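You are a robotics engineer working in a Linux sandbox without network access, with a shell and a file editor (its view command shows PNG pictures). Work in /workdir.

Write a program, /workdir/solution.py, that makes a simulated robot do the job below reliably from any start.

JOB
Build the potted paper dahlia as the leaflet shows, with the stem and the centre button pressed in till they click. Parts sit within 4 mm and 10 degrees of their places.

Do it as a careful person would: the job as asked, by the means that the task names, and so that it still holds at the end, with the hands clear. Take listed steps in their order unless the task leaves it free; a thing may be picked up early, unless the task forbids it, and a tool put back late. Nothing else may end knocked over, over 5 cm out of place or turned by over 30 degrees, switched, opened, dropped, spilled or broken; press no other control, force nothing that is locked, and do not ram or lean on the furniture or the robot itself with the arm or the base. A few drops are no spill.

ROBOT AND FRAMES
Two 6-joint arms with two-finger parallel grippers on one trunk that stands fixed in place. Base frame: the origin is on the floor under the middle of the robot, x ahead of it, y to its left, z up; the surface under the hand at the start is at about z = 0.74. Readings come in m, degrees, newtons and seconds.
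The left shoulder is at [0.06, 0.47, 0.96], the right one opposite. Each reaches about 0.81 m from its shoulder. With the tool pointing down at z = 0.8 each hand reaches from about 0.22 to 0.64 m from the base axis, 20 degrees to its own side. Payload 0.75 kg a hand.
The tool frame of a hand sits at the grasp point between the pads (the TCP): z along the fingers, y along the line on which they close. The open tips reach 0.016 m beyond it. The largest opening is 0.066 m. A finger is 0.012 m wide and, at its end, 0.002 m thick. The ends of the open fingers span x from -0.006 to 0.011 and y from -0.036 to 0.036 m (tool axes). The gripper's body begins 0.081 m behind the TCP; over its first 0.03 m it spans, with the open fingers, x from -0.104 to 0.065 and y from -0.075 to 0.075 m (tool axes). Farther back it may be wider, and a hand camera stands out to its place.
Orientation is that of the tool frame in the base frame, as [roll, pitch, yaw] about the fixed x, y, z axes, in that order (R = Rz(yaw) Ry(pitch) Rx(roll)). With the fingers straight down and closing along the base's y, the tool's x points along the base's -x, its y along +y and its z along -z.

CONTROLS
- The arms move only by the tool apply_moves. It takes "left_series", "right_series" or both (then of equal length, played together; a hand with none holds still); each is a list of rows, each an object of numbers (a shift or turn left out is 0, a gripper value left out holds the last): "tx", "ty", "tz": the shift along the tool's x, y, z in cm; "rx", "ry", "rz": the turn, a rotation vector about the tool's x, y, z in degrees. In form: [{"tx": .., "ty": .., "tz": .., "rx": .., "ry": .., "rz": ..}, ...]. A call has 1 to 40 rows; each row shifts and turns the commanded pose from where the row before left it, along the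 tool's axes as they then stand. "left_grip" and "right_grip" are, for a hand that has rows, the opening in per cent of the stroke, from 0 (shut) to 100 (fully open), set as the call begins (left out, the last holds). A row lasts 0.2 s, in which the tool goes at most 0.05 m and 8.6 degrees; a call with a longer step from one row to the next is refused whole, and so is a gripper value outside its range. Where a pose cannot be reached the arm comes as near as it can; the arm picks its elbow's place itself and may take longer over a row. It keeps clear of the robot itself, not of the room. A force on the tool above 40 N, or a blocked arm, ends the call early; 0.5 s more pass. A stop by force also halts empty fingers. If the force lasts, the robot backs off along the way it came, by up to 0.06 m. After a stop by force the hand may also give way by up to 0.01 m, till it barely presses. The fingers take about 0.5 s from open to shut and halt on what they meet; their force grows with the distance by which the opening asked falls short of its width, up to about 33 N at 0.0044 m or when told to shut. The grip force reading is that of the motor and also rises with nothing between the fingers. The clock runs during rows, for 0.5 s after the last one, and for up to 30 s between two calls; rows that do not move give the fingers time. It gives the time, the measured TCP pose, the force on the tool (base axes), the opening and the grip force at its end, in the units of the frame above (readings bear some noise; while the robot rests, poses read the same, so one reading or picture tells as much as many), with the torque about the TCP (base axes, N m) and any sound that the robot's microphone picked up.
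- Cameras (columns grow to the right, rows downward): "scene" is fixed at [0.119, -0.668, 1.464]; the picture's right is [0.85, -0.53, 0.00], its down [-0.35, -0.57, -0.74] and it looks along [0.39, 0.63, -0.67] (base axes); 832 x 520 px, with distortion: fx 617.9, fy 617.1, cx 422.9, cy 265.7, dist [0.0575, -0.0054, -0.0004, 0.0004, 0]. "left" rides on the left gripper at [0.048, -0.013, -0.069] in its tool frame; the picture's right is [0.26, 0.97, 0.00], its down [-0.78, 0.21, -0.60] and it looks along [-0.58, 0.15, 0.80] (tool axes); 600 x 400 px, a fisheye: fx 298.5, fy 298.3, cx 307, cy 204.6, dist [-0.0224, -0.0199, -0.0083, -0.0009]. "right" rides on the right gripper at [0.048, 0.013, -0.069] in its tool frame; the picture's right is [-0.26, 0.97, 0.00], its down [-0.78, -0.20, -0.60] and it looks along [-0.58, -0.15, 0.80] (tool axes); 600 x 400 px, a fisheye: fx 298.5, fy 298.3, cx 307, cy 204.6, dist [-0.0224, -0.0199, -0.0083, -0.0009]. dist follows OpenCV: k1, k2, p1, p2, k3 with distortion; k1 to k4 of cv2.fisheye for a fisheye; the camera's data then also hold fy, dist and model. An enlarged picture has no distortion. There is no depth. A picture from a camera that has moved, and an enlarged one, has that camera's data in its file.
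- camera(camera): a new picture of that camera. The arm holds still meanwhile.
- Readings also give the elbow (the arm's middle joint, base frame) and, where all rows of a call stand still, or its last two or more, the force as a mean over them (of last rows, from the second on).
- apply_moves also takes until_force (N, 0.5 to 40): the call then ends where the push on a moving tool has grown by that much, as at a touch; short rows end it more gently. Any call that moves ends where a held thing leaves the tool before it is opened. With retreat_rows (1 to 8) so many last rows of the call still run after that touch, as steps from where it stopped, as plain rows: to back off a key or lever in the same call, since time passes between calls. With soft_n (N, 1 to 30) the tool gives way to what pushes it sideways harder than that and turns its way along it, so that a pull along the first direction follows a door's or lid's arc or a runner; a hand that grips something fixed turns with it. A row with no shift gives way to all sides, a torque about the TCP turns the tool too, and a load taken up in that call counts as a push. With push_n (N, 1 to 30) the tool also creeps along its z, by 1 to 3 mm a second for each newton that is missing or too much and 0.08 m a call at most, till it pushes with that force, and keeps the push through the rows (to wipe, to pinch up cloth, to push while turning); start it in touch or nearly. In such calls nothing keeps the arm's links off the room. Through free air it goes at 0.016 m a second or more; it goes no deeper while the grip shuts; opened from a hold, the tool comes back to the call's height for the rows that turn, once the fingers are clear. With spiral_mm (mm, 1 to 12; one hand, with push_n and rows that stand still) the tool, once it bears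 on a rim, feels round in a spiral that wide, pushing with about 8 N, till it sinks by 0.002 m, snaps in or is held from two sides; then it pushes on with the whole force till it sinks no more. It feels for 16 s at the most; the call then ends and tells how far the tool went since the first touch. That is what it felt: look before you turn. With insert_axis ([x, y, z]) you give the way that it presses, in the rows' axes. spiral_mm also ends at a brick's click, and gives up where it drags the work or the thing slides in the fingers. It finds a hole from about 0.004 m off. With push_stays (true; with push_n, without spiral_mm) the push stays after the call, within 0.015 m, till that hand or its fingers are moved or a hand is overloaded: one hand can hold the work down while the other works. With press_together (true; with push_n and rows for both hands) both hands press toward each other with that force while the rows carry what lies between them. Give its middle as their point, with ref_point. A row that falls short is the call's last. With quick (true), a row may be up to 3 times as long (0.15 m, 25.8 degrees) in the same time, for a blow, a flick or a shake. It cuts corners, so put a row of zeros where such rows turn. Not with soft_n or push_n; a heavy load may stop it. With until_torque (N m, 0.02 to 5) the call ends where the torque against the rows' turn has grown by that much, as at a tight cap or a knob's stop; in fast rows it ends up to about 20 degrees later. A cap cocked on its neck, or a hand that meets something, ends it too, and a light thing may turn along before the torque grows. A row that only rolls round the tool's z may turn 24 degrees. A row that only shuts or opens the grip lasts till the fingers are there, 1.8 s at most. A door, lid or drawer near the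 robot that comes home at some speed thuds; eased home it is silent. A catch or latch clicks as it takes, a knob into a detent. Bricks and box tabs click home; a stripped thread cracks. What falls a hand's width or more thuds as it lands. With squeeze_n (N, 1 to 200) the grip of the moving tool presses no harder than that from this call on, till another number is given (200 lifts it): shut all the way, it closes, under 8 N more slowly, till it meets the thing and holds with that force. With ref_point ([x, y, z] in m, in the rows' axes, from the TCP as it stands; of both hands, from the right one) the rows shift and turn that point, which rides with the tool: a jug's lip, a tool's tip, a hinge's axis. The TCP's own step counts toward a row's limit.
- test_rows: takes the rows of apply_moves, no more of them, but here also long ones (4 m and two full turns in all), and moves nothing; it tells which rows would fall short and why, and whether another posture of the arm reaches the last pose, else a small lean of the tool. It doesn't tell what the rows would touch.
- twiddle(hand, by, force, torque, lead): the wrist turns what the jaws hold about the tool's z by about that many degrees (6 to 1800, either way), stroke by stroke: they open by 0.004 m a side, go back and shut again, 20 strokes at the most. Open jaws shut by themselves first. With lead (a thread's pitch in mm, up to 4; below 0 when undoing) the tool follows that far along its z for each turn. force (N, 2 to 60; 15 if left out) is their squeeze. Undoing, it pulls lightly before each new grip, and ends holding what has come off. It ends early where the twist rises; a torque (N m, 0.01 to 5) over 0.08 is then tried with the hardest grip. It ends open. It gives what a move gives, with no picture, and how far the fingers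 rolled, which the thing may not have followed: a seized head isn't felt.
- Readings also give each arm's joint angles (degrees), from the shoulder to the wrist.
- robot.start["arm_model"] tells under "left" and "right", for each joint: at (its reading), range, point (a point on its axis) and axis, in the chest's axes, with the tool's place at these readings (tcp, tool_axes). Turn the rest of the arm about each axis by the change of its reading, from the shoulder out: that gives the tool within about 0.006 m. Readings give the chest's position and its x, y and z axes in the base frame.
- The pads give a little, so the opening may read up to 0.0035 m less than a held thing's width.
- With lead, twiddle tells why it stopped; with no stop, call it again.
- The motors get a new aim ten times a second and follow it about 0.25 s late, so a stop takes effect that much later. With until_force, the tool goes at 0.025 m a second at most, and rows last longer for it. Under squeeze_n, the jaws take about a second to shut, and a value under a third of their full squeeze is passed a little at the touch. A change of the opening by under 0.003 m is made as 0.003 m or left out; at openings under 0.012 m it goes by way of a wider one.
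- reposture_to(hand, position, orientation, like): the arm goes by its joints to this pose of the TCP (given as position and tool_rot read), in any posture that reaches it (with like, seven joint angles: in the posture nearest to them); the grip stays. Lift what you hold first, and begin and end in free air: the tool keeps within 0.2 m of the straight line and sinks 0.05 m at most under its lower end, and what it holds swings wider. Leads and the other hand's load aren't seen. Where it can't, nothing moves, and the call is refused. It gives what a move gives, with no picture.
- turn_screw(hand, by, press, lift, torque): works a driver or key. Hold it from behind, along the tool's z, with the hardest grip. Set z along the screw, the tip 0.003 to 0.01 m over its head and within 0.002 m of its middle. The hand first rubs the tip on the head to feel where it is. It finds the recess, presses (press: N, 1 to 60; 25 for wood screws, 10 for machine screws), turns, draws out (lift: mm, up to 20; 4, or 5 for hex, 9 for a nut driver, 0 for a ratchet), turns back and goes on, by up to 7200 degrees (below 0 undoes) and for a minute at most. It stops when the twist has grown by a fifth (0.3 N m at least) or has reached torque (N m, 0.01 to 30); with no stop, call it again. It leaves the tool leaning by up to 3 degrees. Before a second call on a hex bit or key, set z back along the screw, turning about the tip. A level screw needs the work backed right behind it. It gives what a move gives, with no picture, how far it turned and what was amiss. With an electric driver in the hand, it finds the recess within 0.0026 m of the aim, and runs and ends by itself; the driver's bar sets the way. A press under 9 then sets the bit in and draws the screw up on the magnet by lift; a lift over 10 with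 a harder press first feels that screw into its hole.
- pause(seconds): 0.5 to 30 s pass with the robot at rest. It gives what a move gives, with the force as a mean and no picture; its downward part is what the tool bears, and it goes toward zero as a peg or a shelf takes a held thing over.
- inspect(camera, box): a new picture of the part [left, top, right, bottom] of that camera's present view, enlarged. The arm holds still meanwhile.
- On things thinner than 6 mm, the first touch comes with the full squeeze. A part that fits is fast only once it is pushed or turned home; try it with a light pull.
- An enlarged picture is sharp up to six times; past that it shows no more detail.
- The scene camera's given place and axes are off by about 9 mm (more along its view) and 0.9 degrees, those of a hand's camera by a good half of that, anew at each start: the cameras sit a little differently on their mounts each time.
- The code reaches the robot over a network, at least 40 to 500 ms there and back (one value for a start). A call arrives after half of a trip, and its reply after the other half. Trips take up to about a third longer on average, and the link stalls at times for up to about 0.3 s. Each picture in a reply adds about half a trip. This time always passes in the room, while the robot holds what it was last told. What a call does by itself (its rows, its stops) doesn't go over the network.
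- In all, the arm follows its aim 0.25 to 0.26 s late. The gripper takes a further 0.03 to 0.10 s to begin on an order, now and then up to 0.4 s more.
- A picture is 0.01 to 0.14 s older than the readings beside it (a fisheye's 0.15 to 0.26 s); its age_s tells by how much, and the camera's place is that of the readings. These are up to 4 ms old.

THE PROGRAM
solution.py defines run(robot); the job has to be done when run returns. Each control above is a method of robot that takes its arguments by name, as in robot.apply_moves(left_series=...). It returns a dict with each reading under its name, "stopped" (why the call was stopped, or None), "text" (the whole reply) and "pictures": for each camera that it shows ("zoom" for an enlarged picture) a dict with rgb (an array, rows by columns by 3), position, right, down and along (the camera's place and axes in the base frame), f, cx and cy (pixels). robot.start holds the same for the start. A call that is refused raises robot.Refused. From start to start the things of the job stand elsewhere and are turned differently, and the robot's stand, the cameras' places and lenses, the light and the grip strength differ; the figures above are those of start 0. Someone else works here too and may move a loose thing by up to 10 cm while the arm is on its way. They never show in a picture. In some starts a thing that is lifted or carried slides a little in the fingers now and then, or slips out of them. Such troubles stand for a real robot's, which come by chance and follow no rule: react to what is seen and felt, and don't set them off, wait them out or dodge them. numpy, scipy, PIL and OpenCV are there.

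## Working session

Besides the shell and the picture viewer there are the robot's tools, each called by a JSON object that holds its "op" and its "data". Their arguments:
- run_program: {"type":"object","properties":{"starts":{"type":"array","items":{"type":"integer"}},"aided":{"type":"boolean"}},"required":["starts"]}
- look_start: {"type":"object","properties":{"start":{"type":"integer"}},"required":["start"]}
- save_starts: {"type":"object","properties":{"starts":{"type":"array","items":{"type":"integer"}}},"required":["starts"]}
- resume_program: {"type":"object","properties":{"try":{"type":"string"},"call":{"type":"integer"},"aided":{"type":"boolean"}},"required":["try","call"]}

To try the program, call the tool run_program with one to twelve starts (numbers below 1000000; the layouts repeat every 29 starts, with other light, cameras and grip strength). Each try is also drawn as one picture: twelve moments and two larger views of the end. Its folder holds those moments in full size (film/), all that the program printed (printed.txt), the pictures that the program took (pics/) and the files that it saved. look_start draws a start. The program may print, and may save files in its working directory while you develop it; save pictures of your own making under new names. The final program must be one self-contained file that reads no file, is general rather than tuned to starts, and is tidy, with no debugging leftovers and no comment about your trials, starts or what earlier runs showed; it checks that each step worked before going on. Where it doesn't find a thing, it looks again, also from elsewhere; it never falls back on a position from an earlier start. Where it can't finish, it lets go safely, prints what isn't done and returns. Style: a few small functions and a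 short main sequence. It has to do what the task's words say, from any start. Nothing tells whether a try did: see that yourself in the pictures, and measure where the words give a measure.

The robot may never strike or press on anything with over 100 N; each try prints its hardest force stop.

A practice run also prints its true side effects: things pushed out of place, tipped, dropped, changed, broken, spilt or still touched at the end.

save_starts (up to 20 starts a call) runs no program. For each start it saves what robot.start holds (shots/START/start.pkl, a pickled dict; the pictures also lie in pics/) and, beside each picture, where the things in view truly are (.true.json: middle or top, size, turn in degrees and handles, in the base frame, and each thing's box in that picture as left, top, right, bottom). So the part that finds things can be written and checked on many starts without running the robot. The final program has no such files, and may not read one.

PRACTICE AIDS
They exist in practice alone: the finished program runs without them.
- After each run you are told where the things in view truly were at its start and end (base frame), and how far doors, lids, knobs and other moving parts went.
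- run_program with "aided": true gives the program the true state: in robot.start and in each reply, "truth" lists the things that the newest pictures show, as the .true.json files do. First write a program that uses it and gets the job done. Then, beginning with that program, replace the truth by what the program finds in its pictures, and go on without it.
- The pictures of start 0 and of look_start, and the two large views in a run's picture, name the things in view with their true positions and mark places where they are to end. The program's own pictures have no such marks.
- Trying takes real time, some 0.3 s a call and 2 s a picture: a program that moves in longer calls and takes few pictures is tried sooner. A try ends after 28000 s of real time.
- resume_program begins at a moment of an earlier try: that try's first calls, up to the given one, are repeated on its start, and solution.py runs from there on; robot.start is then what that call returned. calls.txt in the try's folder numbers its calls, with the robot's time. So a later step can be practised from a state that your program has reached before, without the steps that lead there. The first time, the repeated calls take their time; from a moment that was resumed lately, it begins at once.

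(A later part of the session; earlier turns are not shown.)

```bash
cd /workdir; cat src/40_arm.py src/35_fine.py; cat src/37_fallen.py | head -100
```

```text
# ---------------------------------------------------------------- the arms

PINCH = np.array([-0.002, 0.0, 0.016])  # the fingertips' lowest corner, in tool axes
FULL_OPENING = 0.066
TRAVEL = 1.025  # the height for long moves
SAG = np.array([0.0, 0.95, 0.55, 0.0, 0.1, 0.0])  # how far the joints usually hang from their aims
FRICTION = np.array([0.15, 0.65, 0.45, 0.2, 0.25, 0.3])  # and how far they trail them on top of that
SOFTNESS = np.degrees(1 / np.array([100, 350, 305, 53, 90, 50]))  # degrees that they give for a newton metre


class Mishap(Exception):
    """A step did not work out."""


class Arm:
    """One arm with its calibration. Its poses are true poses of the tool's axes at the pinch point."""

    reply = None  # the newest readings, which hold both arms

    def __init__(self, robot, hand):
        self.robot, self.hand = robot, hand
        self.offsets, self.base, self.mount = np.zeros(6), np.eye(4), np.eye(4)
        Arm.reply = robot.start
        self.aim, self.lag, self.drift = self.joints, SAG, np.zeros(3)
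        self.focus = np.zeros(3)  # the point, in the hand's axes, that short moves steer
        self.origin = None  # the pose in which it took what it holds
        self.snaps = 0
        self.shots = [(self.read_pose, robot.start["pictures"][hand])]  # whole pictures, each with the pose that was read
        self.camera, self.bias = np.linalg.inv(self.read_pose) @ View(self.shots[0][1]).pose, np.zeros(3)

    def reading(self, name):
        return self.reply[f"{self.hand}_{name}"]

    @property
    def read_pose(self):
        return frame(self.reading("position"), Rotation.from_euler("xyz", self.reading("tool_rot"), degrees=True).as_matrix())

    @property
    def joints(self):
        return inverse(self.hand, self.read_pose)

    @property
    def pose(self):
        return self.pose_at(self.joints)

    def pose_at(self, joints):
        return self.base @ forward(self.hand, joints + self.offsets)[0] @ frame(PINCH)

    def camera_at(self, joints):
        return self.pose_at(joints) @ frame(-PINCH) @ self.mount @ self.camera

    def joints_for(self, pose):
        return inverse(self.hand, np.linalg.inv(self.base) @ pose @ frame(-PINCH)) - self.offsets

    def solve(self, pose, slack):
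        """Joint readings for a pose; None if it is out of reach or within the slack of a joint's end."""
        joints = self.joints_for(pose)
        return joints if np.all((joints > JOINT_LOW + slack) & (joints < JOINT_HIGH - slack)) else None

    def reach(self, pose):
        """Joint readings for a pose, or for one close by if it is just out of reach."""
        joints = np.clip(self.joints_for(pose), JOINT_LOW + 1.5, JOINT_HIGH - 0.5)
        if np.linalg.norm((self.pose_at(joints) - pose)[:3, 3]) > 0.03:
            raise Mishap(f"the {self.hand} arm does not reach there")
        return joints

    def above(self, pose, height):
        """The pose so much higher, with the hand leaning outward as far as it takes to keep the elbow bent."""
        for lean in np.arange(0, max(1, 53 - np.degrees(np.arccos(-pose[2, 2]))), 3):
            higher = frame(pose[:3, 3] + height * UP, turn(lean * unit(np.cross(pose[:3, 2], UP))) @ pose[:3, :3])
            if self.joints_for(higher)[2] > 21 + 50 * height:
                break
        return higher

    def play(self, aims, **options):
        """Sends the arm through joint aims, a row for each."""
        poses = [forward(self.hand, joints)[0] for joints in [self.aim, *aims]]
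        steps = [np.linalg.inv(a) @ b for a, b in zip(poses, poses[1:])]
        rows = [dict(zip(("tx", "ty", "tz", "rx", "ry", "rz"), np.r_[100 * s[:3, 3], turn_of(s[:3, :3])].tolist())) for s in steps]
        self.aim = aims[-1]
        for first in range(0, len(rows), 40):
            Arm.reply = self.robot.apply_moves(**{f"{self.hand}_series": rows[first:first + 40]}, **options)
            dbg_reply(self)
            self.snaps += "snap" in str(self.reply.get("heard"))
            if self.reply["stopped"]:
                self.reset(self.joints)
                raise Mishap(f"the {self.hand} arm was stopped")

    def path(self, joints, stride):
        """Aims on the way to a posture: straight in joint space, but with the shoulder keeping the hand from sinking."""
        for count in range(1, 200):
            aims = np.linspace(self.aim, joints, count + 1)
            places = np.array([forward(self.hand, q)[0][:3, 3] for q in aims])
            sinking = np.linspace(places[0, 2], places[-1, 2], count + 1) - places[:, 2]
            aims[:, 1] -= np.degrees(np.maximum(sinking, 0) / apart(places, shoulder(self.hand)))
            poses = [forward(self.hand, q)[0] for q in aims]
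            if all(np.linalg.norm((b - a)[:3, 3]) < stride and np.trace(a[:3, :3].T @ b[:3, :3]) > 2.98 for a, b in zip(poses, poses[1:])):
                return aims[1:]

    def reset(self, joints):
        """Goes to a posture by the robot's own means, after which the commanded pose is known again."""
        self.aim, self.lag, self.drift = joints - SAG, SAG, np.zeros(3)
        pose = forward(self.hand, self.aim)[0]
        angles = Rotation.from_matrix(pose[:3, :3]).as_euler("xyz", degrees=True)
        with suppress(self.robot.Refused):  # so close to the other arm, the next move has to make do without
            Arm.reply = self.robot.reposture_to(hand=self.hand, position=pose[:3, 3].tolist(), orientation=angles.tolist(),
                                                like=np.insert(self.aim, 2, 0.0).tolist())

    def swing(self, pose):
        """A long move through free air, slower with something in the hand."""
        joints = self.reach(pose)
        self.play([*self.path(joints - SAG, 0.045 if self.origin is None else 0.02), joints - SAG])
        self.reset(joints)

    def step(self, pose, push=0.0, shake=False):
        """A short move, with a downward push in newtons, that allows for the drift seen so far and learns from its miss.
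        A shake of the wrist at its end brings the arm closer to its aim."""
        joints = self.reach(frame(-self.drift) @ pose)
        levers = np.array([(self.pose_at(joints + nudge) - self.pose_at(joints))[2, 3] for nudge in 0.01 * np.eye(6)]) / np.radians(0.01)
        aims = self.path(joints - self.lag - push * levers * SOFTNESS, 0.02)
        self.play([*aims[:-1], *(aims[-1] + (0, 0, 0, 0, 0, roll) for roll in ((1.3, -1.3, 0) if shake else (0,)))])
        self.drift = self.drift + 0.3 * self.miss(pose)
        dbg_step(self, pose)

    def miss(self, pose):
        return apply(self.pose - pose, self.focus)

    def lead(self, start, end):
        """Has the aims run ahead of the joints by their friction, for moves in this direction."""
        self.lag = SAG - FRICTION * np.clip((self.reach(end) - self.reach(start)) / 0.3, -1, 1)

    def lower(self, pose, shake=False, give=0.014):
        """Comes straight down on a pose in ever shorter steps, unless it is held up by more than it gives; gives the miss."""
        height = (self.pose - pose)[2, 3]
        self.lead(raised(pose, 0.02), pose)
        while height > 0:
            height -= height if height < 0.0025 else np.clip(0.33 * height, 0.0017, 0.06)
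            self.step(self.above(pose, height), shake=shake and height < 0.05)
            if (self.pose - pose)[2, 3] > height + give:
                break
        return self.miss(pose)

    def settle(self, pose):
        """Comes down on a pose and corrects until it misses it by little in plan view."""
        self.lower(pose, shake=True)
        for _ in range(4):
            if apart(self.miss(pose), (0, 0)) > 0.0007:
                self.step(pose, shake=True)

    def lift(self, pose, height):
        """Goes straight up from a pose, slowly at first."""
        self.lead(pose, raised(pose, 0.02))
        self.drift = self.drift * (0.35, 0.35, 0.0)  # most of it came from friction on the way down
        for rise in (0.004, 0.01, 0.02, 0.04, 0.08, 0.14, 0.2):
            if (self.pose - pose)[2, 3] < rise < 0.8 * height:
                self.step(self.above(pose, rise))
        self.step(self.above(pose, height))

    def press(self, floor):
        """Pushes straight down, harder and harder, until something snaps or the hand has sunk to that height."""
        start, snaps = self.pose, self.snaps
        for push in np.arange(1.5, 29, 1.5):
            self.step(raised(start, (self.pose - start)[2, 3]), push)
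            if self.snaps > snaps or self.pose[2, 3] < floor:
                break
        self.drift[2] = 0.0
        self.step(raised(start, (self.pose - start)[2, 3]))

    def grip(self, opening, **options):
        self.play([self.aim] * 2, **{f"{self.hand}_grip": min(100.0, 100 * opening / FULL_OPENING)}, **options)

    def release(self, opening):
        """Opens the fingers and goes straight up."""
        pose, self.origin, self.focus = self.pose, None, np.zeros(3)
        self.grip(opening)
        self.lift(pose, TRAVEL - pose[2, 3])

    def joints_in(self, picture):
        return inverse(self.hand, frame(self.bias) @ View(picture).pose @ np.linalg.inv(self.camera))

    def view_of(self, picture):
        joints = self.joints_in(picture)
        return View(picture, self.camera_at(joints), self.pose_at(joints))

    def shoot(self):
        self.shots.append((self.read_pose, self.robot.camera(camera=self.hand)["pictures"][self.hand]))
        return self.shots[-1][1]

    def look(self):
        return self.view_of(self.shoot())

    def zoom(self, point, reach):
        """An enlarged picture of the surroundings of a point."""
        view = View(self.shots[0][1], self.camera_at(self.joints))
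        half = np.clip(reach / np.linalg.norm(point - view.eye) * view.focal[0], 50, 190)
        middle = np.clip(view.project(point), half, np.array(view.rgb.shape[1::-1]) - half)
        box = np.r_[middle - half, middle + half].round().astype(int).tolist()
        return self.view_of(self.robot.inspect(camera=self.hand, box=box)["pictures"]["zoom"])


# ---------------------------------------------------------------- close looks

def edge_field(view, grid, signed=False):
    """Edges as complex numbers, faint and strong ones nearly alike: the way that green darkens, or else the doubled angle across them."""
    logs = cv2.GaussianBlur(np.log(view.sample(grid) + 8.0), (0, 0), 1.5 if signed else 1.2)
    slope = cv2.Sobel(logs, -1, 1, 0, scale=1 / 8) + 1j * cv2.Sobel(logs, -1, 0, 1, scale=1 / 8)
    if signed:
        strength = abs(slope[..., 1]) + 1e-9
        return -slope[..., 1] / strength * np.minimum(np.log1p(strength / 0.01), 1.5)
    field = (slope ** 2).sum(axis=-1)
    strength = np.sqrt(abs(field)) + 1e-9
    return field / strength ** 2 * np.log1p(strength / 0.015)


def circle_scores(field, grid, radii, order=2):
    """How well concentric circles show in a field of edges round each inner point of its grid, and those points."""
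    step = np.linalg.norm(grid[0, 1] - grid[0, 0])
    offsets = plan_grid(np.zeros(3), max(radii) + 4 * step, step)
    ring = sum(np.exp(-0.5 * ((apart(offsets, 0) - radius) / (1.3 * step)) ** 2) / radius for radius in radii)
    kernel = ring / ring.sum() * np.exp(1j * order * np.arctan2(offsets[..., 1], offsets[..., 0]))
    score = sum(cv2.matchTemplate(part(field).astype(np.float32), part(kernel).astype(np.float32), cv2.TM_CCORR) for part in (np.real, np.imag))
    inner = slice(len(offsets) // 2, -(len(offsets) // 2))
    return score, grid[inner, inner]


def best_of(scores, points):
    return points.reshape(-1, 3)[scores.argmax()], scores.max()


def find_circles(view, middle, reach, radii, through=(), bright=False, lean=LEVEL):
    """The centre of concentric circles near a point, in its plane, and how well they show.
    With through, only what is seen through bore openings at these points counts; with bright, only a bright disc."""
    step = 0.0001 if reach + max(radii) < 0.026 else 0.0002
    grid = plan_grid(middle, reach + max(radii) + 5 * step, step, lean)
    field = edge_field(view, grid, bright)
    for opening in through:
        field *= apart(view.eye + (grid - view.eye) * (opening - view.eye)[2] / (middle - view.eye)[2], opening) < BORE - 0.0004
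    return best_of(*circle_scores(field, grid, radii, 1 if bright else 2))


def hub_circles(part):
    return (part.hub,) if part is PARTS["button"] else (BORE, BORE_MOUTH, part.hub)


def find_hub(view, part, guess, reach, depth, lean=LEVEL):
    """The middle of a hub's top, whose distance is told by its apparent size, and how well it shows."""
    rises = np.arange(-depth, depth + 1e-6, 0.001)
    fits = [find_circles(view, guess + (view.eye - guess) * rise / (view.eye - guess)[2], reach, hub_circles(part), lean=lean) for rise in rises]
    scores = np.array([score for _, score in fits])
    weights = np.maximum(scores - 0.93 * scores.max(), 1e-9)
    return weights @ np.array([middle for middle, _ in fits]) / weights.sum(), scores.max()


def petal_turn(view, top, part, facing=0.0, spread=180.0):
    """The bearing of a petal's tip, from the slant of the petals' flanks within a spread of bearings."""
    bearings = facing + np.arange(-spread, spread, 1.0)
    radii = np.linspace(0.37, 0.53, 20)[:, None, None] * (part.length + 0.003)
    points = top + (part.rim - part.height) * UP + radii * heading(bearings)
    warm = view.tone_at(points) @ (1, -0.8, 0)
    own = np.median(warm[0])
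    near = cv2.dilate(cv2.erode((abs(warm - own) < 0.07 + 0.1 * abs(own)).astype(np.uint8), np.ones((3, 3))), np.ones((5, 7)))
    slant = (edge_field(view, points).imag * near)[2:].sum(axis=0)
    return np.degrees(np.angle(-1j * slant @ np.exp(1j * np.radians(part.tips * bearings)))) / part.tips


def leaf_turn(view, top, part, guess):
    """The bearing of a pair of leaves, at which their flanks have green inside and none outside; in doubt, the one nearer to the guess."""
    shares, offs = np.linspace(0.3, 0.49, 20), np.arange(-90, 270, 0.5)
    points = top + (part.rim - part.height) * UP + shares[:, None, None] * part.length * heading(guess + offs)
    green = cv2.GaussianBlur(colour_masks(view.tone_at(points))["green"].astype(np.float32), (15, 1), 3)
    flanks = np.round(240 * (0.512 - shares)).astype(int)
    score = sum(np.roll(rise, flank) - np.roll(rise, -flank) for rise, flank in zip(np.gradient(green, axis=1), flanks))
    return guess + offs[((score[:360] + score[360:]) * (2 + np.cos(np.radians(offs[:360])))).argmax()]


def sepal_turn(view, top, part):
    """The bearing of a sepal, from the bright midribs, since the calyx's outline is lost against the leaves."""
    bearings = np.arange(360.0)
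    light = view.tone_at(top - 0.008 * UP + np.linspace(0.0115, 0.021, 20)[:, None, None] * heading(bearings))[..., 2]
    ribs = np.clip(light - np.maximum(np.roll(light, 3, axis=1), np.roll(light, -3, axis=1)), 0, 0.06).sum(axis=0)
    return bearings[(np.exp(-0.5 * (wrap(bearings[:, None] - bearings, 360 / part.tips) / 2) ** 2) @ ribs).argmax()]


def turned_by(view, top, part, guess):
    """How far a part below the hand is turned from a guess."""
    if part.tips == 2:
        return wrap(leaf_turn(view, top, part, guess) - guess, 180)
    top = find_circles(view, top, 0.003, (part.hub,))[0]
    found = sepal_turn(view, top, part) if part.colour == "green" else petal_turn(view, top, part, bearing(view.hand[:3, 2]), 60)
    return wrap(found - guess, 360 / part.tips)


def trace_stem(view, low, high, reach):
    """The ends of a stretch of the stem, sought beside a line, with its apparent width and how well it shows."""
    step, along = 0.0001, np.linspace(0, 1, 60)[:, None]
    across = unit(np.cross(high - low, low - view.eye))
    offsets = np.arange(-reach - 0.006, reach + 0.006, step)
    tone = tones(cv2.GaussianBlur(view.sample((low + along * (high - low))[:, None] + offsets[:, None] * across), (0, 0), 1.0))
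    columns, leans = np.arange(len(offsets)), np.arange(-80, 81)
    sheared = np.clip(columns + np.round(leans[:, None, None] * (along - 0.5)).astype(int), 0, len(offsets) - 1)
    green, slope = (image[np.arange(len(along))[:, None], sheared].mean(axis=1)
                    for image in (np.clip(-tone[..., 0] / 0.15, 0, 1), np.clip(np.gradient(tone[..., 2], axis=1), -0.25, 0.25)))
    band = cv2.blur(green, (71, 1)) - cv2.blur(green, (121, 1))
    lean, column = np.unravel_index(band.argmax(), band.shape)
    edges = []
    for side in (-1, 1):
        near = (abs(columns - column - side * STEM_RADIUS / step) < 9) * (abs(leans - leans[lean]) < 12)[:, None]
        row, edge = np.unravel_index((side * slope * near).argmax(), near.shape)
        edges.append(offsets[edge] + np.array([-0.5, 0.5]) * leans[row] * step)
    return np.array([low, high]) + np.mean(edges, axis=0)[:, None] * across, np.mean(edges[1] - edges[0]), band.max() / 0.41


# ---------------------------------------------------------------- parts that have fallen

HUB_RADII = np.arange(0.004, 0.0101, 0.001)
LEANS = np.array([(x, y, 0) for x, y in product(range(-40, 41, 8), repeat=2) if np.hypot(x, y) < 45])


def looking_down(views, point):
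    return [view for view in views if apart(point, view.eye) < 1.1 * (view.eye - point)[2] and view.sample(point[None, None]).any()]


def round_things(views, middle, reach, heights, radii=HUB_RADII):
    """Points at which the views agree on something round like a hub, best first."""
    peaks, found = [], []
    for height in heights:
        grid = plan_grid(np.r_[middle[:2], height], reach, PLAN_STEP)
        sees = [(apart(grid, view.eye) < 0.9 * (view.eye[2] - height)) & view.sample(grid).any(axis=-1) for view in views]
        field = sum(mask * edge_field(view, grid) for view, mask in zip(views, sees) if mask.any()) / np.maximum(sum(sees), 3)
        scores, points = circle_scores(field + 0j, grid, radii)
        best = (scores > 0.85) & (scores == cv2.dilate(scores, np.ones((15, 15))))
        peaks.extend(zip(scores[best], points[best]))
    for _, point in sorted(peaks, key=lambda peak: -peak[0]):
        if all(np.linalg.norm((point - other) * (1, 1, 0.4)) > 0.012 for other in found):
            found.append(point)
    return found


def tone_misfit(views, top, name):
    """How unlike that part's hub the colour round a point is."""
    ring = top + (PARTS[name].hub + BORE_MOUTH) / 2 * heading(np.arange(0, 360, 15.0))[None]
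    tones_seen = [view.tone_at(ring, 0.3)[0] for view in looking_down(views, top)]
    return np.linalg.norm((np.median(np.vstack(tones_seen), axis=0) - TONES[name]) * (1, 1, 0.25)) if tones_seen else np.inf


def agreed_circles(views, middle, radii, lean):
    grid = plan_grid(middle, max(radii) + 0.005, 0.0004, lean)
    return best_of(*circle_scores(sum(edge_field(view, grid) for view in views) / len(views), grid, radii))


def leaning(views, name, guess):
    """A part whose hub is near a point, with its lean; None if no such hub shows."""
    part, views = PARTS[name], looking_down(views, guess)
    radii = (part.hub,) if name == "button" else (BORE_MOUTH - 0.0003, part.hub)
    fits = [max((agreed_circles(views, guess + rise * UP, radii, turn(lean)) for rise in (-0.003, -0.001, 0.001, 0.003)), key=lambda fit: fit[1])
            for lean in LEANS]
    tops, scores = map(np.array, zip(*fits))
    weights = np.maximum(scores - 0.95 * scores.max(), 1e-9)
    top, lean = weights @ tops / weights.sum(), turn(weights @ LEANS / weights.sum())
    shows = [agreed_circles(views, top, (radius,), lean)[1] for radius in radii]
    dbg('leaning', name, top * 1000, turn_of(lean), scores.max(), *shows, len(views))
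    if shows[0] < 1.0 or shows[-1] < 0.6:
        return None
    thing = Thing(name, top, turn_in(views, part, top, lean), 0, lean)
    return thing if askew(thing) else thing._replace(lean=LEVEL)


def turn_in(views, part, top, lean):
    """The rough bearing of a tip."""
    if part.tips > 2:
        return petal_turn(min(views, key=lambda view: apart(view.eye, top)), top, part)
    bearings = np.arange(0, 360, 4.0)
    green = votes_for("green", views, top + np.array([0.2, 0.3, 0.4])[:, None, None] * part.length * heading(bearings) @ lean.T)
    return 0.5 * bearing(green.sum(axis=0) @ heading(2 * bearings))


def toppled(views, thing):
    """A sleeve as it lies on its side, with one of its ends for its top; None if it stands."""
    part, views = PARTS[thing.name], looking_down(views, thing.position)
    grid = plan_grid(np.r_[thing.position[:2], TABLE + part.hub], 0.02, 0.0005)
    votes = votes_for(part.colour, views, grid)
    blobs = cv2.connectedComponents((votes >= 0.65 * votes.max()).astype(np.uint8))[1]
    inside = grid[blobs == blobs[blobs > 0][apart(grid[blobs > 0], thing.position).argmin()]]
    spreads, axes = np.linalg.eigh(np.cov(inside[:, :2].T))
    dbg('side', inside.mean(axis=0) * 1000, np.sqrt(12 * spreads) * 1000, bearing(axes[:, 1]), len(views))
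    if np.sqrt(12 * spreads[1]) < 0.85 * part.height:
        return None
    lean = turn(90 * heading(bearing(axes[:, 1]) + 90))
    return thing._replace(position=inside.mean(axis=0) + lean[:, 2] * part.height / 2, lean=lean)


def lying(thing):
    return thing.lean[2, 2] < 0.5


def middle_of(thing):
    return thing.position - thing.lean[:, 2] * PARTS[thing.name].height / 2


def both_ends(thing):
    """A lying sleeve with either end for its top."""
    return [thing, thing._replace(position=2 * middle_of(thing) - thing.position, lean=thing.lean.T)]


def askew(thing):
    """Whether a part rests on something else or has fallen over."""
    return thing.lean[2, 2] < np.cos(np.radians(13)) or thing.position[2] > TABLE + PARTS[thing.name].height + 0.0045
```

```bash
cd /workdir; cat dev/resume.py dev/dbg.py dev/e19.py dev/build.sh dev/st.sh; ls; ls tries 2>/dev/null | tail -70; df -h . | tail -1; nproc
```

```text
def restore(path):
    def init(self, robot):
        d, arms, _ = pickle.load(open(path, 'rb'))
        class R: start = FIRST
        self.__dict__.update(d); self.loose = [Thing(*t) for t in d['loose']]; self.views = [None]; self.arms = []
        for a in arms:
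            arm = Arm.__new__(Arm); arm.__dict__.update(a); arm.robot = robot; self.arms.append(arm)
        Arm.reply = robot.start; robot.start['pictures'] = FIRST['pictures']
        survey = self.survey
        def first(): self.survey = survey
        self.survey = first
    Bench.__init__ = init


import pickle, os, time
from PIL import Image
np.set_printoptions(precision=2, suppress=True, linewidth=200)
COUNT = [0]
def dbg(*o):
    with open('out.txt', 'a') as f: print('%.0f' % Arm.reply['time'], *[('%.4g' % x if isinstance(x, (float, np.floating)) else x) for x in o], file=f)
def dbg_step(arm, pose):
    with open('steps.txt', 'a') as f: print('%.1f' % arm.reply['time'], arm.hand[0], '%.1f' % (pose[2, 3] * 1000), arm.miss(pose) * 1000, turn_of(arm.pose[:3,:3] @ pose[:3,:3].T), arm.reading('ft_force'), arm.reading('finger_gap'), file=f)
def dbg_reply(arm):
    if arm.reply['stopped'] or arm.reply.get('heard'): dbg('REPLY', arm.reply['stopped'], arm.reply.get('heard'))
def dbg_view(label, view, quiet=False, **extra):
    COUNT[0] += 1; name = '%03d_%s' % (COUNT[0], label); os.makedirs('v', exist_ok=True)
    Image.fromarray(view.rgb).save('v/' + name + '.png', compress_level=1)
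    pickle.dump(({k: v for k, v in view.__dict__.items() if k != 'rgb'}, extra), open('v/' + name + '.pkl', 'wb'))
    if not quiet: dbg(name, *[x for k, v in extra.items() if k not in ('ends', 'top', 'foot', 'guess', 'hole', 'found') for x in (k, v)])
def dbg_views(label, views):
    for v in views: dbg_view(label, v, True)
def dbg_state(bench, label):
    d = {k: v for k, v in bench.__dict__.items() if k not in ('arms', 'views')}; d['loose'] = [tuple(t) for t in d['loose']]
    arms = [{k: v for k, v in a.__dict__.items() if k not in ('robot', 'shots')} for a in bench.arms]
    pickle.dump((d, arms, Arm.reply['time']), open('state_%s.pkl' % label, 'wb'))


TRUTH = [None]
NAME={'weighted clay pot':'pot','felt soil disc':'felt disc','stem sleeve':'sleeve','large leaf pair':'large leaves','small leaf pair':'small leaves','star calyx':'calyx','crimson petal ring':'crimson ring','dark pink petal ring':'dark pink ring','rose pink petal ring':'rose pink ring','coral petal ring':'coral ring','peach petal ring':'peach ring','cream petal ring':'cream ring','stamen ring':'stamen ring','flower stem':'stem'}
class Proxy:
    def __init__(self, robot): self._r = robot
    def __getattr__(self, k):
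        f = getattr(self._r, k)
        if k in ('start', 'Refused'): return f
        def g(*a, **kw):
            r = f(*a, **kw)
            if k in ('camera', 'inspect'): TRUTH[0] = r.get('truth')
            return r
        return g
def true_near(point):
    t = TRUTH[0]
    if not t or point is None: return ''
    t = t['things'] if isinstance(t, dict) else t
    t = [x for x in t if NAME.get(x['name']) not in ('pot', 'stem', None)]
    if not t: return ''
    x = min(t, key=lambda x: np.linalg.norm(np.array(x['centre']) + (0, 0, 0.004) - point))
    return 'TRUE %s %s yaw %s tilt %s' % (NAME[x['name']].split()[0], np.round(np.array(x['centre']) * 1000).astype(int), x.get('yaw'), x.get('tilt'))
_dbg_view = dbg_view
def dbg_view(label, view, quiet=False, **extra):
    if TRUTH[0] and not quiet:
        if label in ('hover', 'hold', 'petals', 'seated', 'in'): extra['T'] = true_near(extra.get('top'))
        os.makedirs('v', exist_ok=True); pickle.dump(TRUTH[0], open('v/%03d.truth' % (COUNT[0] + 1), 'wb'))
    _dbg_view(label, view, quiet, **extra)
_run = run
def run(robot): _run(Proxy(robot))
MISHAPS = 7
#!/bin/bash
# usage: dev/build.sh [extra files...]  -> solution.py
cd /workdir; cat src/*.py "$@" > solution.py; python -m py_compile solution.py
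#!/bin/bash
# usage: dev/st.sh RUN t0 t1 -> compact step log (time, z actual, miss x y z, force, gap)
python - "$@" <<'P'
import sys,re
for l in open(f'/workdir/runs/{sys.argv[1]}/steps.txt'):
    w=l.split()
    if float(sys.argv[2])<float(w[0])<float(sys.argv[3]):
        v=[float(x) for x in re.findall(r'-?\d+\.?\d*',l)]
        print('%.0f%s z%.1f m(%.1f %.1f %.1f) F(%.0f %.0f %.0f) g%.1f'%(v[0],w[1],v[1]+v[4],*v[2:5],*v[8:11],v[11]*1000),end=' | ')
print()
P
__pycache__
dev
final_045.py
pics
runs
shots
sol.py
solution.py
src
start0
view
/dev/vda        252G   17G   65G  21% /
2
```

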